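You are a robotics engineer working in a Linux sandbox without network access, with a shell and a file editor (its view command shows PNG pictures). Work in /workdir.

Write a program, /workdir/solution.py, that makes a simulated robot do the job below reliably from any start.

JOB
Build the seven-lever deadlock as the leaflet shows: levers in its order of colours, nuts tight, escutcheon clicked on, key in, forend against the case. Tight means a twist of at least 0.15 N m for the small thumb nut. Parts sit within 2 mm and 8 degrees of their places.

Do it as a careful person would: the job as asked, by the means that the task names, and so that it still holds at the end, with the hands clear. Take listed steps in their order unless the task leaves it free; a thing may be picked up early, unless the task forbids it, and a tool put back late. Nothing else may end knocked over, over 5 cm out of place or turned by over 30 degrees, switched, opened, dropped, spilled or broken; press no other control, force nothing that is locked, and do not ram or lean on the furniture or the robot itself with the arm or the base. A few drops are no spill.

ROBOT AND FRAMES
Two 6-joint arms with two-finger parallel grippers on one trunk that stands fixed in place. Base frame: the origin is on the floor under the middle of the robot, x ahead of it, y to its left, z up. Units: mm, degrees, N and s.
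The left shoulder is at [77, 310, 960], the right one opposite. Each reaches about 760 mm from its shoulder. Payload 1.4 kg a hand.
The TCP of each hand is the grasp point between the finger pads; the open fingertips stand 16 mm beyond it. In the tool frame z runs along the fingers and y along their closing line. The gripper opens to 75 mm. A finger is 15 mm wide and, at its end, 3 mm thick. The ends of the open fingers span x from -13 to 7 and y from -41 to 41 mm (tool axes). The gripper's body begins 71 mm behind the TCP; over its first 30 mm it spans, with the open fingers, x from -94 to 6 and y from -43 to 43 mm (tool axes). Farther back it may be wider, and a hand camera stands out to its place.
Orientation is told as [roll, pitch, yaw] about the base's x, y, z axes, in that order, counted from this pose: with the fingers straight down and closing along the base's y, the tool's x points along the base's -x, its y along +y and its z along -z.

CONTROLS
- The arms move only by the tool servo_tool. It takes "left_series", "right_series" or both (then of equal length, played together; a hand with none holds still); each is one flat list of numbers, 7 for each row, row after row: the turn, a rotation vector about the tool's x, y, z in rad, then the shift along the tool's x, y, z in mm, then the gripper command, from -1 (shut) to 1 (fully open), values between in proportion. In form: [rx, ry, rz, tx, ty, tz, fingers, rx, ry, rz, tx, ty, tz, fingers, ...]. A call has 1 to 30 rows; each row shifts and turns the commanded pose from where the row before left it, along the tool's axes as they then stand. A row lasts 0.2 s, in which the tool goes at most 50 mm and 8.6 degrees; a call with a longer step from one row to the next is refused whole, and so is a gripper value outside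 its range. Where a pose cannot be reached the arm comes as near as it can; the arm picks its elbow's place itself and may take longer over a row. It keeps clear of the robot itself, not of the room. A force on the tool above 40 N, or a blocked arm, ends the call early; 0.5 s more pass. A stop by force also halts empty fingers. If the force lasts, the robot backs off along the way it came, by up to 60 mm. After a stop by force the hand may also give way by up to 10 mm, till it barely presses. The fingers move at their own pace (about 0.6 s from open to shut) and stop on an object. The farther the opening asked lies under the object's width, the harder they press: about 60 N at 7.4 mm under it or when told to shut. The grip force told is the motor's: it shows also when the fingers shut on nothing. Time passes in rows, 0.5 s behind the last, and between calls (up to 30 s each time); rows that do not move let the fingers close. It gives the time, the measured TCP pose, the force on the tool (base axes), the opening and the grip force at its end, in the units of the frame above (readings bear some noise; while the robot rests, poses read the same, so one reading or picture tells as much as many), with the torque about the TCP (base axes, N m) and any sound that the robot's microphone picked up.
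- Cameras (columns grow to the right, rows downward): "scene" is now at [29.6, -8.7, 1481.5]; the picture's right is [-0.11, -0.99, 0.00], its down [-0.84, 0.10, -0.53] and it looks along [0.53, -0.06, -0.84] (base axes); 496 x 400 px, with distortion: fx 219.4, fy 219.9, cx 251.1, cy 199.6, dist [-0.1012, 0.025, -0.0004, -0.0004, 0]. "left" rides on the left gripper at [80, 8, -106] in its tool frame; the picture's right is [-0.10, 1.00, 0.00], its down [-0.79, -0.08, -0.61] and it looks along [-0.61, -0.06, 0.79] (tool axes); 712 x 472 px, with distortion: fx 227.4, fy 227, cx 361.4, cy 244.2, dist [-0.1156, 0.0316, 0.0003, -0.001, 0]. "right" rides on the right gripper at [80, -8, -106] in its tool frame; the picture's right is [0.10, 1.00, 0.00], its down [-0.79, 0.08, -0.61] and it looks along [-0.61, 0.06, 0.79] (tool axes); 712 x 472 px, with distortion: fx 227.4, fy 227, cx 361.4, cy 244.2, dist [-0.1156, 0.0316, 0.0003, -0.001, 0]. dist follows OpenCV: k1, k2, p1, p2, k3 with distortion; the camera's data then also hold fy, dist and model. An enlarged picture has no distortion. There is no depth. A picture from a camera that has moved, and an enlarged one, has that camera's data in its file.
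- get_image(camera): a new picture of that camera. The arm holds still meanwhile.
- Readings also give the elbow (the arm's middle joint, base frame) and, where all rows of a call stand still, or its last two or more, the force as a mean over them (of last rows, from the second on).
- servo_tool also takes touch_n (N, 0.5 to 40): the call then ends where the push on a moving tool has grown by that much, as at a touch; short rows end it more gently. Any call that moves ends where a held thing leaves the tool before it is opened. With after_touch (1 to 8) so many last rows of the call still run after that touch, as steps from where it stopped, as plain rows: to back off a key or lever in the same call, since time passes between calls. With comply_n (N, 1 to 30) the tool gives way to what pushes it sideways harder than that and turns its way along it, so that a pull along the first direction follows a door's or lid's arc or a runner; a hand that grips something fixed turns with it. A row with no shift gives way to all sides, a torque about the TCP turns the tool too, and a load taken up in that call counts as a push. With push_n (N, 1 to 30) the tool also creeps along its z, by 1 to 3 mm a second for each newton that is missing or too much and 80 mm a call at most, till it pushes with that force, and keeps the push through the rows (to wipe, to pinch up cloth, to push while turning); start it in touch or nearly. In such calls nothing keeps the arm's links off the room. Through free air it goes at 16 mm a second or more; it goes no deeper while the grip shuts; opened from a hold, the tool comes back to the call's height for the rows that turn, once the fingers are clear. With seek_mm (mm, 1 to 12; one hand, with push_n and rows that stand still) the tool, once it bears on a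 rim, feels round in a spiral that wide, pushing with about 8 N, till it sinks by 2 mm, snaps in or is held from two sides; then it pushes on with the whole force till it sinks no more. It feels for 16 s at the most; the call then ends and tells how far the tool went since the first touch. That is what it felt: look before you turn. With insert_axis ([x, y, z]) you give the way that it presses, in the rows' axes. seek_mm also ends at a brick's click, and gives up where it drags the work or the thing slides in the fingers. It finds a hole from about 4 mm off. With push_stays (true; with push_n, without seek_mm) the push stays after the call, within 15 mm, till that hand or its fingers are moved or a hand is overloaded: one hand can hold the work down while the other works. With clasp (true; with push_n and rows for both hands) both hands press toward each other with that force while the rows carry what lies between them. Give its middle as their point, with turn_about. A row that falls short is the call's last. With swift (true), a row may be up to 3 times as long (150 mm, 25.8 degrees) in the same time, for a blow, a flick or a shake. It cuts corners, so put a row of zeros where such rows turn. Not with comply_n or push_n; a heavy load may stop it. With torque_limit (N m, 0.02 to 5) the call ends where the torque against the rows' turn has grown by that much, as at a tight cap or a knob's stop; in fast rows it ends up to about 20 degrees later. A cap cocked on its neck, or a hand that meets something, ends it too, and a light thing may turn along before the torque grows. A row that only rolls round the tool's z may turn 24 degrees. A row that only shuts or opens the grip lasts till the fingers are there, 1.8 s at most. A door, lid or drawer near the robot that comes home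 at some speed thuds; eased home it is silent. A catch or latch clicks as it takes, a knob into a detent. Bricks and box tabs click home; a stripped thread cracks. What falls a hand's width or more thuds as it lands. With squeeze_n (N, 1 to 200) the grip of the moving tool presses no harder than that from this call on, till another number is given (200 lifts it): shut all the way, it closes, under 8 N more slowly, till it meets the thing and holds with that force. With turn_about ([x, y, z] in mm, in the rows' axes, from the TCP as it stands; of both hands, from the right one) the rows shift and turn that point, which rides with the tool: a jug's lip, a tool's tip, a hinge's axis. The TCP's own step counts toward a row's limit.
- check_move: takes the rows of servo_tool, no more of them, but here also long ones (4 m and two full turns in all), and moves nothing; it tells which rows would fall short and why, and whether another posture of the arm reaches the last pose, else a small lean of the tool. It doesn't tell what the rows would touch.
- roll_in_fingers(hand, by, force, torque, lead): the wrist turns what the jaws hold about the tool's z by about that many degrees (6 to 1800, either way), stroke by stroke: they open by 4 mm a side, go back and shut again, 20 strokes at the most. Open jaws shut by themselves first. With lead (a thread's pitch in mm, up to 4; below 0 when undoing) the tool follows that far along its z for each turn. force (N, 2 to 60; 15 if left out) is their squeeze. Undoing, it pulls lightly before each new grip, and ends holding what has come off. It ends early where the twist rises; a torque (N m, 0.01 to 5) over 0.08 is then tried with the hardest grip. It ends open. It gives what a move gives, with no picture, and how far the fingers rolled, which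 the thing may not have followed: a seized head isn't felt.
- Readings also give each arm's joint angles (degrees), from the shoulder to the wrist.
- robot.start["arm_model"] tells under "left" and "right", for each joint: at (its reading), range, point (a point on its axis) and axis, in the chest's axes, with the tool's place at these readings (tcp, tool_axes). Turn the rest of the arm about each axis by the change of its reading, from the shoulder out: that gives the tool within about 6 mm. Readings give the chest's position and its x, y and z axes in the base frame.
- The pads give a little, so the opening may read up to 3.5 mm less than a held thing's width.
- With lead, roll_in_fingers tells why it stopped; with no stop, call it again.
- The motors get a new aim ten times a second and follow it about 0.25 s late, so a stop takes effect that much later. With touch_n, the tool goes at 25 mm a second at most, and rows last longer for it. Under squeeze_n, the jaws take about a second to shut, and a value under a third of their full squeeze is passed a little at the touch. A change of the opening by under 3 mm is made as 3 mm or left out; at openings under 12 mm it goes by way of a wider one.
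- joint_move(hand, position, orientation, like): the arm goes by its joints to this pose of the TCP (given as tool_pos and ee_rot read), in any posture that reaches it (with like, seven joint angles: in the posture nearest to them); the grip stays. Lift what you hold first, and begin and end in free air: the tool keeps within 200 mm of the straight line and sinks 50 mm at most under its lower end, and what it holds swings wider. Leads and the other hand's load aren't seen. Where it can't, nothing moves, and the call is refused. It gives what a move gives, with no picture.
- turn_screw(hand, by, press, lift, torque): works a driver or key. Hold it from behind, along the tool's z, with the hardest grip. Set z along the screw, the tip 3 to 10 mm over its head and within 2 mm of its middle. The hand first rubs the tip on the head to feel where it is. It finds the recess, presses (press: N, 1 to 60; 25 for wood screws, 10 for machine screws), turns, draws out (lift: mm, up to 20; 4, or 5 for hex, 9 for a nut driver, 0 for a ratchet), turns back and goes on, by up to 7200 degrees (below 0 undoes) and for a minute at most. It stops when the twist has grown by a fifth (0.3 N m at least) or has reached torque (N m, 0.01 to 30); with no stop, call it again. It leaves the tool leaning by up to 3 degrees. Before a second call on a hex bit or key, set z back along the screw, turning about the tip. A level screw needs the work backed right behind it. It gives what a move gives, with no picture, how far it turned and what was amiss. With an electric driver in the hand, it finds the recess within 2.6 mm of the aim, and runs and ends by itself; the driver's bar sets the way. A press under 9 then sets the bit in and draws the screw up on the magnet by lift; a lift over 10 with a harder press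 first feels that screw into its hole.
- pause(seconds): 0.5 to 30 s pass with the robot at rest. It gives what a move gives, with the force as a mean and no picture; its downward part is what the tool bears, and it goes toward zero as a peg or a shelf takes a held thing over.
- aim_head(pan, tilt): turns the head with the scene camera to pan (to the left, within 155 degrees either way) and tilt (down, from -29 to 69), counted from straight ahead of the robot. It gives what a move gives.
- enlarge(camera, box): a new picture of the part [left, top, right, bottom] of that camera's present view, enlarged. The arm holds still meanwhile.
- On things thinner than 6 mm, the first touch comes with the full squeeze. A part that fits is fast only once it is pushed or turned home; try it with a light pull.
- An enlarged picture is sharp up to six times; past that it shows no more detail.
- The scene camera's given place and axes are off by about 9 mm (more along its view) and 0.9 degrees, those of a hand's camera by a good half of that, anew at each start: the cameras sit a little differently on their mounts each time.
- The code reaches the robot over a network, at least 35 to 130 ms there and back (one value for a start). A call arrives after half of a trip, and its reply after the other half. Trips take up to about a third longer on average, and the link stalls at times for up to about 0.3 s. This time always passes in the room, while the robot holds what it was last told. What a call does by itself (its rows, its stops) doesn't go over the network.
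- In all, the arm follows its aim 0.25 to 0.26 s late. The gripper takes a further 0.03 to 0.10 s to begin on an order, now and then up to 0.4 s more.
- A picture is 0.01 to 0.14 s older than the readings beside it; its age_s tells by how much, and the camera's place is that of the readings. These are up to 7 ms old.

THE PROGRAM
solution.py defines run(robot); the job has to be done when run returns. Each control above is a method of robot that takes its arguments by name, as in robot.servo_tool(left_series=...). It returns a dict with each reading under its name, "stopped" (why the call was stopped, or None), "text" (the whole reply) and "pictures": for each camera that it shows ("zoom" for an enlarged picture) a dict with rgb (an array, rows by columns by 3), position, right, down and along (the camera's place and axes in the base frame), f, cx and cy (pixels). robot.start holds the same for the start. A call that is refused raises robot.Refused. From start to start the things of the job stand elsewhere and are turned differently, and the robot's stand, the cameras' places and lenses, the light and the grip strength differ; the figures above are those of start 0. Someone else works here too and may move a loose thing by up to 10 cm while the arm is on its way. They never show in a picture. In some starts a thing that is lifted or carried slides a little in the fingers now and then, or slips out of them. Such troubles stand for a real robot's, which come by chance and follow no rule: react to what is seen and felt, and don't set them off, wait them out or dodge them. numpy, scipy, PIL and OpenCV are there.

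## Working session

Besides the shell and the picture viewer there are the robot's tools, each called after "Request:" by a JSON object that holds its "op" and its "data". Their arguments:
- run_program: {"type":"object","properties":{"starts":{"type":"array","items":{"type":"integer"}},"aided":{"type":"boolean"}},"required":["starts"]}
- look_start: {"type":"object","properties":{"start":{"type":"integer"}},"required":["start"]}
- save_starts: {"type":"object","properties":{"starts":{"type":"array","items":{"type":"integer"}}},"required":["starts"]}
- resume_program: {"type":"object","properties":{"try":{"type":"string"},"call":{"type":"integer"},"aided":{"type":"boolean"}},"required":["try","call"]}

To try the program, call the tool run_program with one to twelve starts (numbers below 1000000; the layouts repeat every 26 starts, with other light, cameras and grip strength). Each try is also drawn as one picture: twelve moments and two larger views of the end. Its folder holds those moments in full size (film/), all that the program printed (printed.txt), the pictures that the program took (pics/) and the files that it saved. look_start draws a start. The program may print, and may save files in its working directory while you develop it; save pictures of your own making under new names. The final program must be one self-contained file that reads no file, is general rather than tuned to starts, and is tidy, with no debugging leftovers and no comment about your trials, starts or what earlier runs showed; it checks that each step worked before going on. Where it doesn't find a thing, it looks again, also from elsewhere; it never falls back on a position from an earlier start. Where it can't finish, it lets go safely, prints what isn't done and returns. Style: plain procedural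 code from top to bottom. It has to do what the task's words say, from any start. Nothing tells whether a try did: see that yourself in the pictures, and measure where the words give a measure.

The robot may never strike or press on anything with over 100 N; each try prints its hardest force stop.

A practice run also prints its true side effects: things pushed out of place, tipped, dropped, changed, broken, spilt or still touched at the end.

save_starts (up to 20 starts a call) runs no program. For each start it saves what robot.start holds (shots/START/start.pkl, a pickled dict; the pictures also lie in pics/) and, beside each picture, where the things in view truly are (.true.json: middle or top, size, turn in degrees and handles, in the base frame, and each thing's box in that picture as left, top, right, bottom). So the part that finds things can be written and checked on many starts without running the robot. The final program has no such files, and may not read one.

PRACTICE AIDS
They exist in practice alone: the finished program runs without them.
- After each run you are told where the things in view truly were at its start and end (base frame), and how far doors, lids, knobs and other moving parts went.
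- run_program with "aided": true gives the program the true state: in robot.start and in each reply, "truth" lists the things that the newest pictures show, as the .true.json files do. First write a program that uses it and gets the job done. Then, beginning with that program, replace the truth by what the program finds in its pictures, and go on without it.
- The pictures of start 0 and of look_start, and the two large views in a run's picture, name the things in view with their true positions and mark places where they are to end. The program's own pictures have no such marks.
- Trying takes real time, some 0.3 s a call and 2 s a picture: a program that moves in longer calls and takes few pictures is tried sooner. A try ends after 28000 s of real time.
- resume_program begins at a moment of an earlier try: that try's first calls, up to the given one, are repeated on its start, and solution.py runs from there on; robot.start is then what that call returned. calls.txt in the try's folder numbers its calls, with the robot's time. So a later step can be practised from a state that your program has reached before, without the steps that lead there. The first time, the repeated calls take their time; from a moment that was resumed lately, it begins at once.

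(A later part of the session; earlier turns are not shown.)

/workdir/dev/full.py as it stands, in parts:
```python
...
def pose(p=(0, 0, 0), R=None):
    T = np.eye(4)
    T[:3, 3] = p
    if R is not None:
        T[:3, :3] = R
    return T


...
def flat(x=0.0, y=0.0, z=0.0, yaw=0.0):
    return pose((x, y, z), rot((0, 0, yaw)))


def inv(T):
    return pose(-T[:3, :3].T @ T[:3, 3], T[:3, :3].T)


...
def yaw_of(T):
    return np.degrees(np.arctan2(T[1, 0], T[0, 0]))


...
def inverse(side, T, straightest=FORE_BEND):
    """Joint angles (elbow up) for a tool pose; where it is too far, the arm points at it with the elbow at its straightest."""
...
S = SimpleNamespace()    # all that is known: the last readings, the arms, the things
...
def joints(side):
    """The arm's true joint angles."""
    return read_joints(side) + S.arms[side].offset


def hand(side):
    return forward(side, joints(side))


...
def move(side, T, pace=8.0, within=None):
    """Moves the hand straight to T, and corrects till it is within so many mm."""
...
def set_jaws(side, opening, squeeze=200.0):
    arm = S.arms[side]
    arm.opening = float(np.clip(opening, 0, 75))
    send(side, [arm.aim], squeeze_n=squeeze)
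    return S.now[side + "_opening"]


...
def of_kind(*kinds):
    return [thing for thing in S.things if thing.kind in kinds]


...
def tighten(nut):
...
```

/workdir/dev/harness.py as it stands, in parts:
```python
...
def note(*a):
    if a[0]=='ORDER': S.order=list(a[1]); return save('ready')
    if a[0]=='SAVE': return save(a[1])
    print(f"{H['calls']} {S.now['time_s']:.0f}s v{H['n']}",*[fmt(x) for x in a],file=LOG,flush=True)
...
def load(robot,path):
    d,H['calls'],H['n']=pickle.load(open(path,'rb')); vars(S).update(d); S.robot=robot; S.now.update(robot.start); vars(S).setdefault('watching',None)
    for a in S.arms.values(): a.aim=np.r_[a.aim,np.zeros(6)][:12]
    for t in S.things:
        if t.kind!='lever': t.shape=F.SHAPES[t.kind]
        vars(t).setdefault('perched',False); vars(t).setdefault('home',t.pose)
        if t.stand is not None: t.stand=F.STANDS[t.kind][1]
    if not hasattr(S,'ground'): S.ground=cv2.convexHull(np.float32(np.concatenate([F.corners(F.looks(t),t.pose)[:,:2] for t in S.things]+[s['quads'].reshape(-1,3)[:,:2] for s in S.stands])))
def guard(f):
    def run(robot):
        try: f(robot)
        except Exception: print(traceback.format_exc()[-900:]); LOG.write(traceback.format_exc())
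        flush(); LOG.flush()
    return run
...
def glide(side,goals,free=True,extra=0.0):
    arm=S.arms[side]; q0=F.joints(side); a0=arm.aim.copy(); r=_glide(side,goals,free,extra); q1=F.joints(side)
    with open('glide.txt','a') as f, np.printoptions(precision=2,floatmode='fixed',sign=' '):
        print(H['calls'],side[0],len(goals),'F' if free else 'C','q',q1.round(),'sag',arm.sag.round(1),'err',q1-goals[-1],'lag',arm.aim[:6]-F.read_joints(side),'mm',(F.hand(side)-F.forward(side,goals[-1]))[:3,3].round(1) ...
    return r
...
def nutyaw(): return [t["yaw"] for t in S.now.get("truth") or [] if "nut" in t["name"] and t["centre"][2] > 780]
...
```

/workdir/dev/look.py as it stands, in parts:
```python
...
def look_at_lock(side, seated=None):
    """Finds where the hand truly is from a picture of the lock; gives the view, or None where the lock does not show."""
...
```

```bash
cd /workdir; ls; ls dev; wc -l dev/*.py | tail -40; grep -n "^def " dev/fit.py
```

```text
dev
mont.py
pics
runs
shots
show_truth.py
solution.py
start0
__pycache__
a.py
act.py
b1.py
bak32
bak35
bak37
bak52
bak57
bak59
build.py
c10.py
c11.py
c3.py
c4.py
c5.py
c6.py
c7.py
c8.py
c9.py
case2.pkl
case3.pkl
caseT.pkl
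dbg.py
e.py
e1.py
e2.py
e3.py
e4.py
e5.py
ed.py
ev.py
f1.py
f10.py
f11.py
f12.py
f2.py
f3.py
f4.py
f5.py
f6.py
f7.py
f8.py
f9.py
final.py
fing.pkl
fit.py
full.py
g1.py
g2.py
grasp.py
harness.py
job.py
k1.py
k2.py
k3.py
k4.py
k5.py
k6.py
k7.py
kin.py
layouts.pkl
lg.sh
look.py
lv.py
m1.py
m2.py
m3.py
old.py
old_files
p1.py
p2.py
p3.py
p4.py
p5.py
p6.py
p7.py
p8.py
p9.py
parts.py
plan.py
q1.py
raw.py
res.sh
rob0.py
s1.py
s2.py
s3.py
s4.py
s5.py
safe_043.py
see.py
shape.py
sm.py
stub.py
t1.py
t2.py
t3.py
t4.py
t5.py
v.py
vw.py
w2.py
x1.py
x2.py
x3.py
x4.py
x5.py
z.py
z2.py
    12 dev/p1.py
    32 dev/p2.py
    22 dev/p3.py
    11 dev/p4.py
    29 dev/p5.py
    18 dev/p6.py
    12 dev/p7.py
    12 dev/p8.py
    18 dev/p9.py
   153 dev/parts.py
   177 dev/plan.py
    24 dev/q1.py
     9 dev/raw.py
    60 dev/rob0.py
    13 dev/s1.py
    16 dev/s2.py
    18 dev/s3.py
    20 dev/s4.py
    15 dev/s5.py
  2290 dev/safe_043.py
   229 dev/see.py
    96 dev/shape.py
    21 dev/sm.py
     3 dev/stub.py
     8 dev/t1.py
     7 dev/t2.py
     6 dev/t3.py
    12 dev/t4.py
    14 dev/t5.py
     6 dev/v.py
    29 dev/vw.py
    29 dev/w2.py
    43 dev/x1.py
    64 dev/x2.py
     8 dev/x3.py
    28 dev/x4.py
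     9 dev/x5.py
    10 dev/z.py
    10 dev/z2.py
 11223 total
16:def off_seat(thing):
24:def hand_for(thing, distance):
29:def post_watcher(side):
53:def sight_held():
59:def peck(side, thing, aim, depth):
71:def feed_in(side, thing, goal):
106:def wiggle(side, thing, start, end, radius):
120:def sink(side, thing, goal):
136:def press(side, force, point):
145:def push_home(thing, distance, harder=0.0):
179:def lever_missing(view, lever):
186:def measure_seated(side, thing):
204:def look_again(thing):
218:def see_home(side, thing, clicks):
241:def put_in(side, thing, width):
258:def after_slip(side, thing):
271:def install(thing):
314:def stroke_for(nut):
331:def nut_height(side, nut):
344:def run_down(side, nut, stroke):
365:def nip_up(side, nut, stroke):
387:def tighten(nut):
```

```bash
cd /workdir/dev; n=$(grep -n "^def stroke_for" fit.py | cut -d: -f1); sed -n "$((n-20)),\$p" fit.py; cat res.sh; cat stub.py
```

```text
                failures += 1
                if failures == 3:
                    raise Stuck(f"the {thing.kind} does not go in")
                set_down(side)
                continue
            if thing.kind in SHORT:
                side = push_home(thing, SHORT[thing.kind])
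        except Slipped:
            if not after_slip(side, thing):
                continue
        if see_home(side, thing, clicks):
            thing.pose, thing.built = shifted(thing.seat, (0, 0, 5.0 * (thing.kind == "nut"))), True
            return
    raise Stuck(f"the {thing.kind} cannot be taken")


# ---------------------------------------------------------------- the nuts
STROKE_STEP = 7.5


def stroke_for(nut):
    """The arm, and the poses of its best clockwise stroke round a nut at its seat."""
    maps, best = height_maps(nut), (-np.inf, None, None)
    for side in SIGN:
        for lean in LEANS:
            poses = [pose(nut.seat[:3, 3]) @ grip_pose(yaw, lean, 0, 0, 3) for yaw in np.arange(180, -181, -STROKE_STEP)]
            costs = [reach_cost(side, (T, shifted(T, (0, 0, 20)))) if hand_room(maps, T, 36, "near") > 1 else np.inf for T in poses]
            for count in range(4, 26):
                for k in range(len(poses) - count + 1):
                    worth = count - 3 * max(costs[k:k + count]) - 2 * lean_cost(lean) + 3 * (side == S.working)
                    if worth > best[0]:
                        best = (worth, side, poses[k:k + count])
    if best[1] is None:
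        raise Stuck("no hand can turn the nut")
    return best[1:]


def nut_height(side, nut):
    """Measures how far a nut on its stud stands above its seat."""
    view = look_at_lock(side)
    if view:
        starts = [inv(view["pose"]) @ shifted(nut.seat, (0, 0, z)) for z in np.arange(0, 12, 1.5)]
        hide = screens(view, of_kind("escutcheon"))
        fits = [refine(view, nut.shape, T, T, (0.3, 0.3, 0.01, 0.5, 0.5, 1.5), hide, (3, 2, 1.5, 1)) for T in starts]
        T, score = max(fits, key=lambda fit: fit[1])
        note("nut", score, [round(f[1], 2) for f in fits])
        nut.pose = flat(*nut.seat[:2, 3], (view["pose"] @ T)[2, 3])
    return nut.pose[2, 3] - nut.seat[2, 3]


def run_down(side, nut, stroke):
    """Turns a nut down with a grip so light that it slips when the nut seats; False where the nut does not get there."""
    span = STROKE_STEP * (len(stroke) - 1)
    heights, spare, patience = [], 850.0, int(1800 / span)
    while spare > 0:
        heights.append(nut_height(side, nut))
        note("height", heights[-1], nutyaw())
        height = np.median(heights[-3:])
        if height < 1.5:
            spare -= span
        elif len(heights) > patience + 2 and np.median(heights[-patience - 3:-patience]) - height < 0.8:
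            return False
        poses = [shifted(T, (0, 0, max(height - 0.5, 0))) for T in stroke]
        move(side, poses[0], 3, within=2.0)
        set_jaws(side, 0, 12)
        glide(side, [inverse(side, shifted(T, (0, 0, -2))) for T in poses], free=False)
        set_jaws(side, 36)
        glide(side, [inverse(side, T) for T in poses[::-1]])
    return True


def nip_up(side, nut, stroke):
    """Turns a seated nut on with the hardest grip, till it holds the wrist back through a quarter turn, or for a whole turn."""
    centre, span = pose(nut.seat[:3, 3]), min(STROKE_STEP * (len(stroke) - 1), 45)
    held_back = 0.0
    for _ in range(int(540 / span)):
        look_at_lock(side)
        move(side, stroke[0], 3, within=1.0)
        set_jaws(side, 0)
        start = hand(side)
        arc = [inverse(side, centre @ flat(yaw=-a) @ inv(centre) @ start) for a in np.linspace(0, span, 16)]
        glide(side, arc, free=False)
        lag, twist = span + yaw_of(hand(side) @ inv(start)), S.now[side + "_moment"][2]
        note("nip", lag, twist, S.now[side + "_opening"], nutyaw())
        held_back += span * (S.now[side + "_opening"] > 17) * (1 if lag > 0.7 or twist > 0.15 else 0.25)
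        glide(side, [joints(side)] * 2, free=False)
        set_jaws(side, 36)
        if held_back >= 90:
            return True
        glide(side, arc[::-3])
    return False


def tighten(nut):
    side, stroke = stroke_for(nut)
    note("stroke", side, len(stroke), stroke[0])
    S.arms[side].opening = 36.0
    travel(side, shifted(stroke[0], (0, 0, 22)))
    tight = run_down(side, nut, stroke) and nip_up(side, nut, stroke)
    move(side, shifted(hand(side), (0, 0, 25)), 5)
    if not tight:
        raise Stuck("a nut does not come tight")
#!/bin/bash
# res.sh RUN_START call [count]
d=$(ls -d /workdir/runs/*${1/_/_start}*|head -1)
printf "import sys; sys.path.insert(0,'/workdir/dev')\nfrom harness import *\nrun=go_on('$d/cp_$2.pkl',${3:-99})\n" > /workdir/solution.py
import sys; sys.path.insert(0,'/workdir/dev')
from harness import *
run=guard(F.run)
```

```bash
cd /workdir/dev; cat harness.py; cat job.py; for s in 71 78 84 29; do echo == $s; d=$(ls -d /workdir/runs/059*start$s*|head -1); grep -E "nip|height|stroke" $d/log.txt | cut -c1-140; done
```

```text
import sys,pickle,time,traceback,os,json; sys.path.insert(0,'/workdir/dev')
import numpy as np, cv2
import full as F
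from full import S
np.set_printoptions(precision=1,suppress=True,linewidth=200)
H=dict(calls=0,n=0,view=None,depth=0); LOG=open('log.txt','w'); os.makedirs('v',exist_ok=True); T0=time.time()
def fmt(x):
    if isinstance(x,np.ndarray) and x.shape==(4,4): return f"[{x[0,3]:.1f} {x[1,3]:.1f} {x[2,3]:.1f}|{' '.join(f'{a:.1f}' for a in F.rotvec(x[:3,:3]))}]"
    if isinstance(x,(float,np.floating)): return f'{x:.2f}'
    if hasattr(x,'kind'): return x.kind
    if isinstance(x,(tuple,list)): return '('+' '.join(fmt(a) for a in x[:8])+')'
    if isinstance(x,dict): return '{}'
    return str(x)
def note(*a):
    if a[0]=='ORDER': S.order=list(a[1]); return save('ready')
    if a[0]=='SAVE': return save(a[1])
    print(f"{H['calls']} {S.now['time_s']:.0f}s v{H['n']}",*[fmt(x) for x in a],file=LOG,flush=True)
F.note=note
def overlay(view,shape,T,screens,im,col):
    X,al=F.edge_points(shape,*F.outline(view,shape,T,screens,step=4))
    if not len(X): return
    P,uv,n=F.project_edges(view,T,X,al); off,w=F.nearest_edges(view,uv,n,1.0)
    for p,ww in zip(uv,w): cv2.circle(im,(int(p[0]*16),int(p[1]*16)),12,col if ww>0.3 else (255,0,0),-1,cv2.LINE_AA,4)
PEND=[]
def flush(keep=0):
    while len(PEND)>keep: flush1(PEND.pop(0))
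def flush1(v):
    im=(255*(v['rgb']/255.)**.7).astype(np.uint8)
    fits=v.get('fits',{})
    if v['name']=='scene' and v['size'][0]>1000:
        for t in S.things: overlay(v,t.shape,F.inv(v['pose'])@t.pose if t.kind!='leaflet' else t.seen,None,im,(0,255,255))
    else:
        for k,(sh,T,scr,s) in enumerate(fits.values()):
            overlay(v,sh,T,scr,im,[(0,255,255),(255,255,0),(255,0,255)][k%3]); cv2.putText(im,f'{s:.2f}',(80+50*k,14),0,.5,(255,255,0),1)
    cv2.imwrite(f"v/{v['n']}.jpg",im[...,::-1])
    pickle.dump({**{k:v[k] for k in('f','c','pose','name','hand','opening')},'png':cv2.imencode('.jpg',v['rgb'],[1,97])[1],'fits':[(len(sh['ends']),T,s) for sh,T,scr,s in fits.values()],'held':v['held']},open(f"v/{v['n']}.pkl",'wb'))
def viewer(f):
    def g(*a,**k):
        flush(1); v=f(*a,**k); H['n']+=1; v['n']=H['n']; PEND.append(v); s=v['name']
        v['hand']=F.hand(s) if s!='scene' else None; v['opening']=S.now.get(s+'_opening'); v['held']=S.held and S.held.kind; return v
    return g
F.look=viewer(F.look); F.top_view=viewer(F.top_view)
_refine=F.refine_in
def refine(sights,shape,T,*a,**k):
    T,s=_refine(sights,shape,T,*a,**k); key=len(shape['ends'])
    for view,C,screens in sights:
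        d=view.setdefault('fits',{})
        if key not in d or s>d[key][3]: d[key]=(shape,C@T,screens,s)
    return T,s
F.refine_in=refine
_command=F.command
def command(control,**a):
    H['calls']+=1; r=_command(control,**a)
    ex=[l for l in r['text'].split('\n') if not l.startswith(('left_','right_','chest','head','time','stops so far','stopped in')) and 'allow a turn' not in l and l.strip()]
    if r.get('stopped') or (ex and control not in('enlarge','get_image')): note('!',control,str(r.get('stopped'))[:110],' / '.join(ex)[:300])
    return r
F.command=command
def save(name):
    d={k:v for k,v in vars(S).items() if k!='robot'}; d['now']={k:v for k,v in S.now.items() if k not in('pictures','truth')}
    pickle.dump((d,H['calls'],H['n']),open(f"cp_{H['calls']}.pkl",'wb')); note('CHECKPOINT',name,f'real {time.time()-T0:.0f}')
def load(robot,path):
    d,H['calls'],H['n']=pickle.load(open(path,'rb')); vars(S).update(d); S.robot=robot; S.now.update(robot.start); vars(S).setdefault('watching',None)
    for a in S.arms.values(): a.aim=np.r_[a.aim,np.zeros(6)][:12]
    for t in S.things:
        if t.kind!='lever': t.shape=F.SHAPES[t.kind]
        vars(t).setdefault('perched',False); vars(t).setdefault('home',t.pose)
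        if t.stand is not None: t.stand=F.STANDS[t.kind][1]
    if not hasattr(S,'ground'): S.ground=cv2.convexHull(np.float32(np.concatenate([F.corners(F.looks(t),t.pose)[:,:2] for t in S.things]+[s['quads'].reshape(-1,3)[:,:2] for s in S.stands])))
def guard(f):
    def run(robot):
        try: f(robot)
        except Exception: print(traceback.format_exc()[-900:]); LOG.write(traceback.format_exc())
        flush(); LOG.flush()
    return run
GL=[]
_glide=F.glide
def glide(side,goals,free=True,extra=0.0):
    arm=S.arms[side]; q0=F.joints(side); a0=arm.aim.copy(); r=_glide(side,goals,free,extra); q1=F.joints(side)
    with open('glide.txt','a') as f, np.printoptions(precision=2,floatmode='fixed',sign=' '):
        print(H['calls'],side[0],len(goals),'F' if free else 'C','q',q1.round(),'sag',arm.sag.round(1),'err',q1-goals[-1],'lag',arm.aim[:6]-F.read_joints(side),'mm',(F.hand(side)-F.forward(side,goals[-1]))[:3,3].round(1),'f',np.array(S.now[side+'_wrist_force']).round(0),file=f)
    return r
F.glide=glide
def photo(n=3,sides=('left','right'),dist=60):
    case=F.of_kind('case')[0]
    for side in sides:
        maps=F.height_maps(); opts=F.viewpoints(side,F.apply(case.pose,(0,0,40)),maps,dist); vis=[]
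        for _ in range(min(n,len(opts))):
            sp=[min([np.linalg.norm(q-v) for v in vis],default=-abs(q[5])) for q in opts]; vis.append(opts[int(np.argmax(sp))])
            S.arms[side].opening=75; F.travel(side,F.forward(side,vis[-1]),20); F.look_at_lock(side)
def nutyaw(): return [t["yaw"] for t in S.now.get("truth") or [] if "nut" in t["name"] and t["centre"][2] > 780]
F.nutyaw=nutyaw
_plan=F.plan_for
def plan_for(t,fine=False):
    H['plans']=H.get('plans',0)+(not fine)
    if H['plans']>H.get('most',999): raise F.Stuck('plan limit')
    return _plan(t,fine)
F.plan_for=plan_for
def go_on(path,count=99):
    def run(robot):
        H['most']=8*count; load(robot,path); to_do=[t for t in S.order if not t.built][:count]
        try:
            for t in to_do:
                F.install(t)
                if t.kind=='nut': save('nut'); F.tighten(t)
                save(t.kind)
            F.park()
        except F.Stuck as e: F.give_up(e,'rest')
    return guard(run)
from fit import *

# ---------------------------------------------------------------- the job


def begin(robot):
    S.robot, S.now = robot, dict(robot.start)
    S.things, S.stands, S.clicks = [], [], 0
    S.held = S.in_hand = S.working = S.watching = None
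    pictures = robot.start["pictures"]
    S.lenses = {name: {"f": p["f"], "cx": p["cx"], "cy": p["cy"], "dist": p["dist"], "size": np.array(p["rgb"].shape[1::-1], float)}
                for name, p in pictures.items()}
    S.arms = {side: SimpleNamespace(offset=np.zeros(6), usual=np.zeros(6), sag=np.zeros(6), way=np.zeros(6), opening=75.0, lost=False,
                                    mount=inv(read_pose(S.now, side)) @ camera_pose(pictures[side])) for side in SIGN}
    for side in SIGN:
        anchor(side)
    for side in sorted(SIGN, key=lambda side: -S.now[side + "_tool_pos"][1] * SIGN[side]):
        S.working = side
        park()


def prepare():
    """Reads the leaflet, finds all things and learns the errors of the arms and cameras."""
    for pan, tilt in ((0, 56), (0, 48), (12, 52), (-12, 52)):
        command("aim_head", pan=pan, tilt=tilt)
        S.head, S.things = camera_pose(command("get_image", camera="scene")["pictures"]["scene"]), []
        S.colours = read_leaflet()
        view = survey()
        if S.colours and of_kind("case"):
            break
    else:
        raise Stuck("the leaflet or the case is nowhere to be seen")
    for side, sign in SIGN.items():
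        places = [(110, -60 * sign, 0), (50, -160 * sign, 30)]
        while not find_fingers(side):
            if not places:
                raise Stuck(f"the {side} hand's camera does not show the fingers")
            travel(side, shifted(PARK[side], places.pop()), 35)
    calibrate()
    find_missing()
    S.ground = cv2.convexHull(np.float32(np.concatenate([corners(looks(t), t.pose)[:, :2] for t in S.things])))
    for lever in of_kind("lever"):
        lever.colour = lever_colour({**view, "pose": S.head}, lever)


def build_order():
    """The parts in the leaflet's order, each with its seat in the lock's frame and how far from the seat it comes free."""
    levers = of_kind("lever")
    order = linear_sum_assignment(colour_gaps(S.colours, [lever.colour for lever in levers]))[1]
    steps = [(of_kind("guide")[0], flat(*POCKET, FLOOR), 3.0), (of_kind("slide")[0], flat(13.5, PIVOT[1], FLOOR), PIVOT_TOP - FLOOR)]
    for k, i in enumerate(order):
        z = FLOOR + TAIL + k * LEVER
        steps.append((levers[i], flat(PIVOT[0] + 23, PIVOT[1], z), PIVOT_TOP - z))
    steps.append((of_kind("cover")[0], flat(z=RIM), STUD_TOP - RIM))
    steps += [(nut, flat(*stud, RIM + COVER), STUD_TOP - RIM - COVER) for nut, stud in zip(of_kind("nut"), STUDS)]
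    steps.append((of_kind("escutcheon")[0], flat(POCKET[0], POCKET[1] + 0.3, RIM + COVER - 4), 4.1))
    steps.append((of_kind("key")[0], flat(POCKET[0], POCKET[1] + 3.45, FLOOR), RIM + COVER + 8 - FLOOR))
    steps.append((of_kind("forend")[0], flat(52, 0, 18.1), 17.0))
    for thing, seat, clear in steps:
        thing.seat, thing.clear = of_kind("case")[0].pose @ seat, clear
    return [thing for thing, _, _ in steps]


def give_up(why, undone):
    """Tells what is not done, lays down what is held and takes the hands away."""
    print(f"Stopped: {why}. Not done: {undone}.")
    try:
        if S.held:
            set_down(S.working)
        park()
    except (Stuck, Slipped, S.robot.Refused):
        print("The hands could not be taken clear.")


def run(robot):
    to_do = None
    try:
        begin(robot)
        prepare()
        to_do = build_order()
        note("ORDER", to_do)
        while to_do:
            install(to_do[0])
            if to_do[0].kind == "nut":
                note("SAVE", "nut")
                tighten(to_do[0])
            note("SAVE", to_do[0].kind)
            to_do.pop(0)
        park()
        print("The deadlock is built.")
    except (Stuck, robot.Refused) as why:
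        give_up(why, "the whole job" if to_do is None else ", ".join(thing.kind for thing in to_do) or "taking the hands clear")
== 71
279 530s v86 stroke left 19 [505.5 28.9 811.7|-50.4 148.6 10.7]
282 542s v87 height 4.93 (-23.00)
291 569s v88 height 4.67 (-158.00)
297 586s v89 height 4.06 (68.00)
302 599s v90 height 3.69 (-67.00)
307 613s v91 height 3.52 (158.00)
312 625s v92 height 3.11 (24.00)
317 638s v93 height 2.85 (-111.00)
322 652s v94 height 2.56 (114.00)
327 664s v95 height 2.57 (-21.00)
332 677s v96 height 2.08 (-156.00)
337 690s v97 height 1.62 (70.00)
342 703s v98 height 1.45 (-65.00)
347 717s v99 height 1.21 (159.00)
352 730s v100 height 0.89 (25.00)
357 743s v101 height 0.67 (-110.00)
362 756s v102 height 0.27 (116.00)
367 769s v103 height 0.00 (-17.00)
372 782s v104 height -0.08 (-19.00)
377 795s v105 height 0.03 (-34.00)
384 814s v106 nip 2.71 0.39 19.80 (-50.00)
392 832s v107 nip 2.81 0.34 19.80 (-51.00)
414 874s v113 stroke right 21 [510.2 -47.5 811.7|-129.4 99.3 27.5]
416 881s v114 height 4.65 (-51.00 -33.00)
422 896s v115 height 4.57 (-51.00 178.00)
429 915s v116 height 4.26 (-51.00 29.00)
437 941s v117 height 3.97 (-51.00 -120.00)
442 955s v118 height 3.65 (-51.00 90.00)
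447 968s v119 height 3.29 (-51.00 -60.00)
452 982s v120 height 3.14 (-51.00 150.00)
457 996s v121 height 2.96 (-51.00 1.00)
462 1010s v122 height 2.52 (-51.00 -149.00)
467 1024s v123 height 2.12 (-51.00 61.00)
472 1037s v124 height 1.74 (-51.00 -86.00)
477 1050s v125 height 1.37 (-51.00 124.00)
482 1064s v126 height 1.09 (-51.00 -26.00)
487 1078s v127 height 0.73 (-51.00 -174.00)
492 1092s v128 height 0.43 (-51.00 36.00)
497 1106s v129 height 0.29 (-51.00 -32.00)
502 1120s v130 height 0.26 (-51.00 -51.00)
507 1133s v131 height 0.21 (-51.00 -53.00)
517 1165s v132 nip 1.90 0.24 19.50 (-51.00 -60.00)
526 1188s v133 nip 1.42 0.21 19.50 (-51.00 -102.00)
== 78
369 785s v89 stroke left 17 [518.1 17.8 811.3|-38.7 144.6 10.7]
372 798s v90 height 4.70 (128.00)
379 816s v91 height 4.61 (11.00)
386 834s v92 height 4.35 (-108.00)
391 846s v93 height 4.00 (132.00)
397 862s v94 height 3.76 (13.00)
403 878s v95 height 3.57 (-105.00)
408 890s v96 height 3.31 (135.00)
413 902s v97 height 3.09 (16.00)
418 914s v98 height 2.76 (-104.00)
423 926s v99 height 2.56 (137.00)
428 938s v100 height 2.26 (17.00)
433 951s v101 height 1.93 (-102.00)
438 963s v102 height 1.68 (139.00)
443 975s v103 height 1.45 (19.00)
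448 987s v104 height 1.20 (-101.00)
453 999s v105 height 0.93 (140.00)
458 1011s v106 height 0.68 (20.00)
466 1035s v107 height 0.34 (-99.00)
472 1051s v108 height 0.07 (149.00)
477 1063s v109 height 0.05 (145.00)
483 1079s v110 height 0.09 (145.00)
489 1096s v111 height 0.03 (143.00)
501 1134s v112 nip 2.68 0.57 19.50 (117.00)
507 1144s v113 nip 2.77 0.58 19.50 (116.00)
533 1199s v120 stroke right 20 [521.6 -58.5 811.7|-121.9 106.9 25.9]
535 1206s v121 height 4.65 (116.00 112.00)
541 1222s v122 height 4.57 (116.00 -30.00)
547 1240s v123 height 4.41 (116.00 -171.00)
552 1254s v124 height 4.20 (116.00 48.00)
557 1268s v125 height 3.81 (116.00 -96.00)
562 1282s v126 height 3.62 (116.00 123.00)
567 1295s v127 height 3.26 (116.00 -18.00)
572 1308s v128 height 2.99 (116.00 -161.00)
577 1321s v129 height 2.58 (116.00 58.00)
582 1335s v130 height 2.28 (116.00 -82.00)
587 1349s v131 height 2.05 (116.00 136.00)
592 1362s v132 height 1.70 (116.00 -8.00)
597 1376s v133 height 1.24 (116.00 -149.00)
602 1389s v134 height 1.05 (116.00 70.00)
607 1403s v135 height 0.78 (116.00 -72.00)
612 1417s v136 height 0.24 (116.00 147.00)
617 1430s v137 height 0.20 (116.00 97.00)
622 1444s v138 height 0.08 (116.00 97.00)
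627 1458s v139 height 0.02 (116.00 95.00)
637 1489s v140 nip 2.21 0.26 19.30 (116.00 88.00)
646 1512s v141 nip 1.52 0.05 19.50 (116.00 46.00)
== 84
399 922s v99 stroke right 17 [522.9 -24.1 811.3|-109.8 109.8 30.4]
401 929s v100 height 4.76 (-84.00)
407 943s v101 height 4.61 (159.00)
412 956s v102 height 4.26 (41.00)
417 968s v103 height 4.00 (-79.00)
422 980s v104 height 3.77 (162.00)
427 992s v105 height 3.36 (43.00)
432 1004s v106 height 3.13 (-77.00)
437 1016s v107 height 2.88 (164.00)
442 1029s v108 height 2.64 (45.00)
447 1041s v109 height 2.44 (-74.00)
452 1053s v110 height 2.04 (166.00)
457 1065s v111 height 1.81 (47.00)
462 1078s v112 height 1.59 (-72.00)
467 1090s v113 height 1.35 (168.00)
472 1103s v114 height 0.94 (48.00)
477 1115s v115 height 0.82 (-70.00)
482 1127s v116 height 0.58 (171.00)
487 1139s v117 height 0.12 (50.00)
492 1152s v118 height 0.15 (-62.00)
497 1164s v119 height -0.03 (-66.00)
502 1177s v120 height 0.11 (-67.00)
510 1198s v121 height -0.07 (-67.00)
522 1237s v122 nip 2.13 0.44 19.80 (-90.00)
529 1252s v123 nip 2.20 0.49 19.80 (-91.00)
553 1294s v129 stroke right 25 [524.1 -95.6 811.6|-144.7 96.7 12.7]
555 1298s v130 height 5.27 (-79.00 -91.00)
562 1319s v131 height 4.59 (102.00 -91.00)
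568 1339s v132 height 4.15 (-78.00 -91.00)
573 1354s v133 height 3.61 (102.00 -91.00)
580 1375s v134 height 3.47 (-78.00 -91.00)
588 1402s v135 height 2.94 (102.00 -91.00)
594 1422s v136 height 2.34 (-78.00 -91.00)
601 1442s v137 height 2.48 (101.00 -91.00)
609 1470s v138 height 1.47 (-79.00 -91.00)
614 1485s v139 height 1.47 (101.00 -91.00)
622 1512s v140 height 1.16 (-78.00 -91.00)
629 1535s v141 height 0.91 (102.00 -91.00)
635 1555s v142 height 0.08 (-75.00 -91.00)
641 1572s v143 height 0.16 (-75.00 -91.00)
654 1616s v144 nip 1.50 0.17 19.40 (-101.00 -91.00)
663 1638s v145 nip 2.22 0.23 19.10 (-103.00 -91.00)
== 29
417 930s v100 stroke right 25 [355.1 39.0 811.0|176.5 -35.1 0.0]
419 935s v101 height 5.59 (-47.00)
425 953s v102 height 5.22 (134.00)
431 972s v103 height 4.26 (-43.00)
436 988s v104 height 4.31 (140.00)
441 1004s v105 height 3.66 (-38.00)
446 1019s v106 height 3.03 (144.00)
451 1035s v107 height 3.32 (-36.00)
456 1051s v108 height 2.70 (145.00)
461 1066s v109 height 1.47 (-35.00)
466 1081s v110 height 1.43 (145.00)
472 1101s v111 height 1.50 (-34.00)
477 1117s v112 height 1.14 (146.00)
482 1132s v113 height 0.83 (-25.00)
487 1147s v114 height 0.56 (-26.00)
494 1168s v115 nip 2.29 0.27 19.40 (-48.00)
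500 1179s v116 nip 1.98 0.26 19.40 (-52.00)
524 1232s v122 stroke right 25 [357.0 -36.0 811.0|173.9 -46.6 0.0]
527 1243s v123 height 5.43 (-9.00 -52.00)
533 1260s v124 height 4.76 (173.00 -52.00)
538 1276s v125 height 4.18 (-4.00 -52.00)
543 1291s v126 height 3.92 (178.00 -52.00)
549 1311s v127 height 3.57 (0.00 -52.00)
554 1326s v128 height 3.37 (-178.00 -52.00)
559 1342s v129 height 2.99 (2.00 -52.00)
564 1358s v130 height 2.70 (-177.00 -52.00)
569 1374s v131 height 2.32 (4.00 -52.00)
574 1389s v132 height 2.02 (-176.00 -52.00)
579 1405s v133 height 1.35 (4.00 -52.00)
584 1421s v134 height 0.75 (-176.00 -52.00)
589 1437s v135 height 0.70 (5.00 -52.00)
594 1452s v136 height 0.68 (-4.00 -52.00)
599 1468s v137 height 0.37 (-4.00 -52.00)
604 1483s v138 height 0.04 (-4.00 -52.00)
611 1504s v139 nip 2.39 0.26 19.80 (-28.00 -52.00)
617 1515s v140 nip 2.60 0.44 19.80 (-30.00 -51.00)
```

```bash
cd /workdir/dev; cat act.py
```

```text
from itertools import product
from types import SimpleNamespace
from parts import *
from see import *

# ---------------------------------------------------------------- working the robot
STIFFNESS = np.array([80.0, 80, 80, 10, 10, 10])    # N m for each radian that a joint is off its aim
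FRICTION = np.array([0.14, 0.38, 0.32, 0.25, 0.18, 0.26])    # degrees by which a joint trails its aim
MOST_SAG = np.array([14.0, 14, 14, 2, 2, 2])    # mm and degrees by which the hand may be aimed beyond its goal
S = SimpleNamespace()    # all that is known: the last readings, the arms, the things


class Stuck(Exception):
    """The job cannot go on."""


class Slipped(Exception):
    """The held part has left the fingers."""


def command(control, **args):
    reply = getattr(S.robot, control)(**args)
    S.now.update(reply)
    S.clicks += "click" in reply["text"] or "snap" in reply["text"]
    return reply


def read_joints(side):
    return inverse(side, read_pose(S.now, side))


def joints(side):
    """The arm's true joint angles."""
    return read_joints(side) + S.arms[side].offset


def hand(side):
    return forward(side, joints(side))


def camera(side):
    return hand(side) @ S.arms[side].mount


def aim_for(side, q):
    """The aim at which the arm comes to rest with the true joint angles q: joint angles as read, and a shift and turn on top of them."""
    arm = S.arms[side]
    return np.r_[np.clip(q - arm.offset, Q_LOW, Q_HIGH), arm.sag]


def aim_pose(side, aim):
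    T = forward(side, aim[:6])
    return pose(T[:3, 3] + aim[6:9], rot(aim[9:]) @ T[:3, :3])


def learn_sag(side, q, gain):
    """Corrects later aims by how far the arm has come to rest from the joint angles q."""
    arm, A, B = S.arms[side], hand(side), forward(side, q)
    arm.sag = np.clip(arm.sag + gain * np.r_[B[:3, 3] - A[:3, 3], rotvec(B[:3, :3] @ A[:3, :3].T)], -MOST_SAG, MOST_SAG)


def anchor(side):
    """Sets the arm's aim afresh, near where it is."""
    arm = S.arms[side]
    arm.aim = aim_for(side, joints(side))
    T = aim_pose(side, arm.aim)
    turn = Rotation.from_matrix(T[:3, :3] @ FINGERS_DOWN).as_euler("xyz", degrees=True)
    try:
        command("joint_move", hand=side, position=T[:3, 3].tolist(), orientation=turn.tolist(), like=S.now[side + "_joint angles"])
    except S.robot.Refused:
        arm.aim = np.r_[read_joints(side), np.zeros(6)]


def steps(side, a, b):
    """Poses from the aim a to the aim b, none farther from the last than a row can go."""
    mm, degrees = gap(aim_pose(side, a), aim_pose(side, b))
    if mm < 45 and degrees < 8 and abs(b - a)[:6].max() < 12:
        return [aim_pose(side, b)]
    return steps(side, a, (a + b) / 2) + steps(side, (a + b) / 2, b)


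def send(side, aims, **options):
    """Plays aims as rows; False where the arm was stopped or fell short."""
    arm = S.arms[side]
    rows, last, C = [], arm.aim, aim_pose(side, arm.aim)
    for aim in aims:
        for T in steps(side, last, aim):
            D, C = inv(C) @ T, T
            rows.append([*np.radians(rotvec(D[:3, :3])), *D[:3, 3], arm.opening / 37.5 - 1])
        last = aim
    for k in range(0, len(rows), 30):
        reply = command("servo_tool", **{side + "_series": np.ravel(rows[k:k + 30]).tolist()}, **options)
        gone = S.held is not None and ("left the tool" in reply["text"] or reply[S.working + "_opening"] < 0.4 * S.width)
        if gone or reply["stopped"] or "out of reach" in reply["text"]:
            arm.aim, arm.lost = np.r_[read_joints(side), np.zeros(6)], True
            if gone:
                raise Slipped
            return False
    arm.aim = last
    return True


def glide(side, goals, free=True, extra=0.0):
    """Leads the arm through true joint angles, aiming ahead of them by the joints' friction and sag, and by extra.

    False where it was stopped, or was held back on a way that should be free.
    """
    arm = S.arms[side]
    q, aims = joints(side), []
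    for goal, more in zip(goals, np.broadcast_to(extra, (len(goals), 6))):
        arm.way = np.clip(arm.way + (goal - q) / 0.04, -1, 1)
        aims.append(aim_for(side, goal + arm.way * FRICTION + more))
        q = goal
    done = send(side, aims)
    if done and free:
        if gap(hand(side), forward(side, q))[0] > 18:
            arm.sag, arm.lost = np.zeros(6), True
            send(side, [aim_for(side, joints(side))] * 2)
            return False
        learn_sag(side, q, 0.45)
    return done


def eased(n):
    return 0.5 - 0.5 * np.cos(np.pi * np.arange(1, n + 1) / n)


def line(side, A, B, pace):
    """Joint angles along a straight way, about pace mm a row."""
    mm, degrees = gap(A, B)
    return [inverse(side, blend(A, B, s)) for s in eased(int(max(mm / pace, degrees / 4)) + 2)]


def settle(side, T):
    """Brings the hand to T from close by, with a fading shake that frees the joints from their friction."""
    arm, goal = S.arms[side], inverse(side, T)
    shake = [FRICTION * (1, 1, -1, 1, 1, 1) * size * (-1) ** k for k, size in enumerate(np.linspace(2.3, 0.7, 8)) for _ in range(2)]
    arm.way = np.zeros(6)
    done = send(side, [aim_for(side, goal + step) for step in (*shake, 0)])
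    if done:
        learn_sag(side, goal, 0.7)
    return done


def move(side, T, pace=8.0, within=None):
    """Moves the hand straight to T, and corrects till it is within so many mm."""
    if gap(hand(side), T)[0] > 4 or within is None:
        if not glide(side, line(side, hand(side), T, pace)):
            return False
    for _ in range(3):
        if within is None or gap(hand(side), T)[0] < within:
            break
        if not settle(side, T):
            return False
    return True


def set_jaws(side, opening, squeeze=200.0):
    arm = S.arms[side]
    arm.opening = float(np.clip(opening, 0, 75))
    send(side, [arm.aim], squeeze_n=squeeze)
    return S.now[side + "_opening"]


def load_angles(side, force, point=None):
    """How far the joints' aims must lie beyond them for the hand to press with that force (N) at that point."""
    T = hand(side)
    moment = np.zeros(3) if point is None else np.cross(point - T[:3, 3], force)
    return np.degrees(jacobian(side, joints(side)).T @ np.r_[force, moment] / 1000 / STIFFNESS)


def lens_pixels(name, P):
    """Where points (camera frame) lie in a camera's plain picture."""
    lens = S.lenses[name]
    xy = np.clip(P[:, :2] / np.maximum(P[:, 2:], 10), -2, 2)
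    r2 = (xy ** 2).sum(1, keepdims=True)
    return xy * (1 + lens["dist"][0] * r2 + lens["dist"][1] * r2 ** 2) * lens["f"] + (lens["cx"], lens["cy"])


def enlarge(name, low, high):
    """An enlarged picture that holds the pixels from low to high."""
    size = S.lenses[name]["size"]
    half = size * np.clip(((high - low) / size).max(), 1 / 6, 1) / 2
    mid = np.clip((low + high) / 2, half, size - half)
    return command("enlarge", camera=name, box=[int(v) for v in (*(mid - half), *(mid + half))])["pictures"]["zoom"]


def eye(name):
    """The true pose of a camera."""
    return S.head if name == "scene" else camera(name)


def look(name, points):
    """An enlarged view round the points (base frame)."""
    uv = lens_pixels(name, apply(inv(eye(name)), points))
    uv = np.clip(uv, 0, S.lenses[name]["size"])
    return {**make_view(enlarge(name, uv.min(0), uv.max(0))), "pose": eye(name), "name": name}


def corners(shape, T, margin=0.0):
    points = np.concatenate([shape["quads"].reshape(-1, 3), shape["ends"].reshape(-1, 3)])
    low, high = points.min(0) - margin, points.max(0) + margin
    return apply(T, [np.where([k & 1, k & 2, k & 4], high, low) for k in range(8)])
```

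```bash
cd /workdir/dev; d=$(ls -d /workdir/runs/059*start78*|head -1); ls $d | head -40; awk '$1>=625 && $1<=652' $d/log.txt | cut -c1-220; awk '$1>=625 && $1<=652' $d/glide.txt | cut -c1-260
cat > /workdir/solution.py <<EOF
import sys; sys.path.insert(0,'/workdir/dev')
from harness import *
def nip_up(side,nut,stroke):
    centre, span = F.pose(nut.seat[:3, 3]), 45
    for _ in range(6):
        F.look_at_lock(side)
        F.move(side, stroke[0], 3, within=1.0)
        note('free',np.array(S.now[side+'_moment'])*10,np.array(S.now[side+'_wrist_force']))
        F.set_jaws(side, 0)
        note('shut',np.array(S.now[side+'_moment'])*10,np.array(S.now[side+'_wrist_force']),nutyaw())
        start = F.hand(side)
        arc = [F.inverse(side, centre @ F.flat(yaw=-a) @ F.inv(centre) @ start) for a in np.linspace(0, span, 16)]
        for k in range(5):
            F.glide(side, arc[3*k+1:3*k+4], free=False)
            note('nip', 9*(k+1)+F.yaw_of(F.hand(side) @ F.inv(start)), np.array(S.now[side+'_moment'])*10,np.array(S.now[side+'_wrist_force']), S.now[side + "_opening"], nutyaw())
        F.glide(side, [F.joints(side)] * 2, free=False)
        F.set_jaws(side, 36)
        F.glide(side, arc[::-3])
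        note('back',nutyaw())
    return True
F.nip_up=nip_up
def go(robot):
    load(robot,'$d/cp_533.pkl')
    F.tighten(F.of_kind('nut')[1])
run=guard(go)
EOF
```

```text
calls.txt
cp_121.pkl
cp_140.pkl
cp_162.pkl
cp_211.pkl
cp_234.pkl
cp_281.pkl
cp_326.pkl
cp_349.pkl
cp_369.pkl
cp_510.pkl
cp_52.pkl
cp_533.pkl
cp_649.pkl
cp_705.pkl
cp_739.pkl
cp_74.pkl
cp_779.pkl
cp_97.pkl
film
film.png
glide.txt
log.txt
pics
printed.txt
solution.py
v
627 1458s v139 lock 0.55 [-1.8 -1.9 -0.2|-0.1 -0.0 0.2]
627 1458s v139 nut 0.71 (0.71 0.71 0.13 0.20 0.24 0.24 0.21 0.14)
627 1458s v139 height 0.02 (116.00 95.00)
629 1465s v139 ! servo_tool stopped in row 17 (right hand): the held thing left the tool; the commanded pose is now the measured one 
632 1471s v140 lock 0.54 [1.6 1.7 0.4|-0.0 -0.0 -0.2]
637 1489s v140 nip 2.21 0.26 19.30 (116.00 88.00)
641 1494s v141 lock 0.54 [0.3 0.6 -0.1|0.0 -0.0 -0.1]
646 1512s v141 nip 1.52 0.05 19.50 (116.00 46.00)
649 1516s v141 CHECKPOINT nut real 1565
649 1516s v141 plan escutcheon right [4.8 -0.0 22.8|-173.5 0.0 48.1] 3.45 0.32 44.60 None
626 r 20 F q [ 25.00  63.00  47.00  64.00  67.00 -71.00] sag [ 4.00  0.50 -1.20  0.00 -0.40 -0.00] err [ 0.21  1.46 -2.47  1.96 -0.35  0.46] lag [-0.35 -1.08  2.15 -1.71  0.17 -0.72] mm [-2.10  2.40 -1.60] f [-8.00 -5.00  0.00]
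629 r 20 C q [  30.00   56.00   61.00   45.00  111.00   48.00] sag [ 4.00  0.50 -1.20  0.00 -0.40 -0.00] err [ -1.40  -7.53  14.20 -19.54  -2.07 -27.57] lag [ 0.00  0.00  0.00  0.00  0.00  0.00] mm [18.90 -7.60  6.80] f [ 1.00 -0.00  0.00]
631 r 20 F q [ 25.00  63.00  47.00  63.00  67.00 -71.00] sag [ 4.10  0.70 -0.70 -0.10 -0.70 -0.00] err [-0.21  1.03 -1.72  1.47 -0.52 -0.21] lag [ 0.07 -0.65  1.40 -1.22  0.34 -0.05] mm [-0.30 -0.60 -1.20] f [-6.00 -2.00 -1.00]
637 r 16 C q [ 26.00  51.00  70.00  37.00  79.00 -26.00] sag [ 2.50 -2.60  0.10 -0.40 -0.70 -0.40] err [ 0.06 -0.26  0.66 -1.02 -0.66 -2.10] lag [ 0.08 -0.12 -0.34  0.77  0.84  2.36] mm [ 1.30  1.80 -0.00] f [ 3.00  0.00  1.00]
638 r 2 C q [ 26.00  51.00  70.00  36.00  79.00 -26.00] sag [ 2.50 -2.60  0.10 -0.40 -0.70 -0.40] err [-0.02 -0.26  0.57 -0.58 -0.13 -0.13] lag [ 0.16 -0.12 -0.25  0.33  0.31  0.39] mm [-0.10  0.10 -0.00] f [ 1.00  0.00  1.00]
640 r 6 F q [ 25.00  62.00  49.00  62.00  67.00 -71.00] sag [ 2.90 -2.20  0.60 -0.40 -0.70 -0.30] err [-0.08 -0.56  1.33 -0.91 -0.06  0.26] lag [-0.06  0.94 -1.65  1.16 -0.12 -0.52] mm [-0.90 -0.90 -1.00] f [-4.00 -1.00  0.00]
646 r 16 C q [ 27.00  51.00  70.00  36.00  79.00 -25.00] sag [ 3.70 -2.80  2.40 -0.60 -0.80 -0.40] err [ 0.06 -0.19  0.36 -0.47 -0.33 -1.47] lag [ 0.08 -0.19 -0.04  0.22  0.51  1.73] mm [ 0.60  0.90  0.30] f [-3.00 -0.00  1.00]
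647 r 2 C q [ 27.00  51.00  70.00  36.00  79.00 -25.00] sag [ 3.70 -2.80  2.40 -0.60 -0.80 -0.40] err [ 0.02  0.12 -0.21  0.15 -0.13 -0.09] lag [ 0.12 -0.50  0.53 -0.40  0.31  0.35] mm [ 0.00  0.50 -0.10] f [ 0.00 -0.00 -2.00]
649 r 7 F q [ 27.00  49.00  68.00  40.00  79.00 -25.00] sag [ 3.70 -2.50  2.30 -0.50 -0.80 -0.40] err [-0.04  0.10 -0.27  0.36  0.07 -0.07] lag [ 0.18 -0.48 -0.05 -0.11  0.11  0.33] mm [ 0.00 -0.60  0.20] f [ 1.00  0.00 -1.00]
650 r 3 F q [ 26.00  48.00  67.00  42.00  78.00 -26.00] sag [ 3.60 -2.00  2.20 -0.40 -0.80 -0.40] err [-0.11  0.04 -0.11  0.17  0.04 -0.03] lag [ 0.25 -0.42 -0.21  0.08  0.14  0.29] mm [ 0.30 -1.10  0.10] f [-3.00 -1.00 -3.00]
652 r 19 F q [  16.00   35.00  102.00   19.00  111.00   39.00] sag [ 1.70 -1.20  1.70 -0.20 -0.50 -0.20] err [-0.12  0.25 -0.46 -0.36  0.68 -0.10] lag [-0.02 -0.63  0.78  0.11 -0.50  0.36] mm [ 4.20 -1.80  1.10] f [ 2.00  1.00 -2.00]
```

Request:
{"op": "resume_program", "data": {"try": "059_start78", "call": 533, "aided": true}}

```text
start 78: the program ran to its end; ended at 1626 s after 178 calls; force stops 0; side effects: none; picture: runs/060_start78/film.png
truly, at the start (base frame, mm): deadlock slide middle [428.0, -296.0, 751.0], turned 108.0 degrees; key guide middle [450.0, -3.0, 751.0], turned -79.0 degrees; deadlock lever middle [428.0, 257.0, 759.0], turned -160.0 degrees; deadlock lever middle [596.0, 258.0, 759.0], turned 164.0 degrees; deadlock lever middle [391.0, 367.0, 759.0], turned -161.0 degrees; deadlock lever middle [571.0, 145.0, 759.0], turned 169.0 degrees; deadlock lever middle [446.0, 202.0, 759.0], turned -165.0 degrees; deadlock lever middle [409.0, 312.0, 759.0], turned -161.0 degrees; deadlock lever middle [583.0, 202.0, 759.0], turned 169.0 degrees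; deadlock cover middle [416.0, -130.0, 760.0], turned -98.0 degrees; deadlock key middle [674.0, -136.0, 781.0], turned -68.0 degrees; deadlock forend middle [721.0, -309.0, 763.0], turned -73.0 degrees; small thumb nut middle [556.0, -249.0, 745.0], turned 98.0 degrees; small thumb nut middle [597.0, -337.0, 745.0], turned 122.0 degrees; keyhole escutcheon middle [504.0, -191.0, 746.0], turned 160.0 degrees; long lever rest middle [418.0, 284.0, 749.0], turned -72.0 degrees
truly, at the end (base frame, mm): deadlock slide middle [545.0, -19.0, 776.0], turned -90.0 degrees; key guide middle [520.0, -1.0, 776.0], turned -90.0 degrees; deadlock lever middle [545.0, 4.0, 770.0], turned -90.0 degrees; deadlock lever middle [545.0, 4.0, 783.0], turned -90.0 degrees; deadlock lever middle [546.0, 4.0, 775.0], turned -88.0 degrees; deadlock lever middle [545.0, 4.0, 778.0], turned -90.0 degrees; deadlock lever middle [545.0, 4.0, 780.0], turned -90.0 degrees; deadlock lever middle [545.0, 4.0, 773.0], turned -90.0 degrees; deadlock lever middle [545.0, 4.0, 786.0], turned -90.0 degrees; deadlock cover middle [535.0, -5.0, 790.0], turned -90.0 degrees; deadlock key middle [674.0, -136.0, 781.0], turned -68.0 degrees; deadlock forend middle [721.0, -309.0, 763.0], turned -73.0 degrees; small thumb nut middle [518.0, 34.0, 798.0], turned 116.0 degrees; small thumb nut middle [519.0, -41.0, 798.0], turned 1.0 degrees; keyhole escutcheon middle [504.0, -191.0, 746.0], turned 160.0 degrees; cover rest middle [416.0, -130.0, 749.0], turned -98.0 degrees
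```

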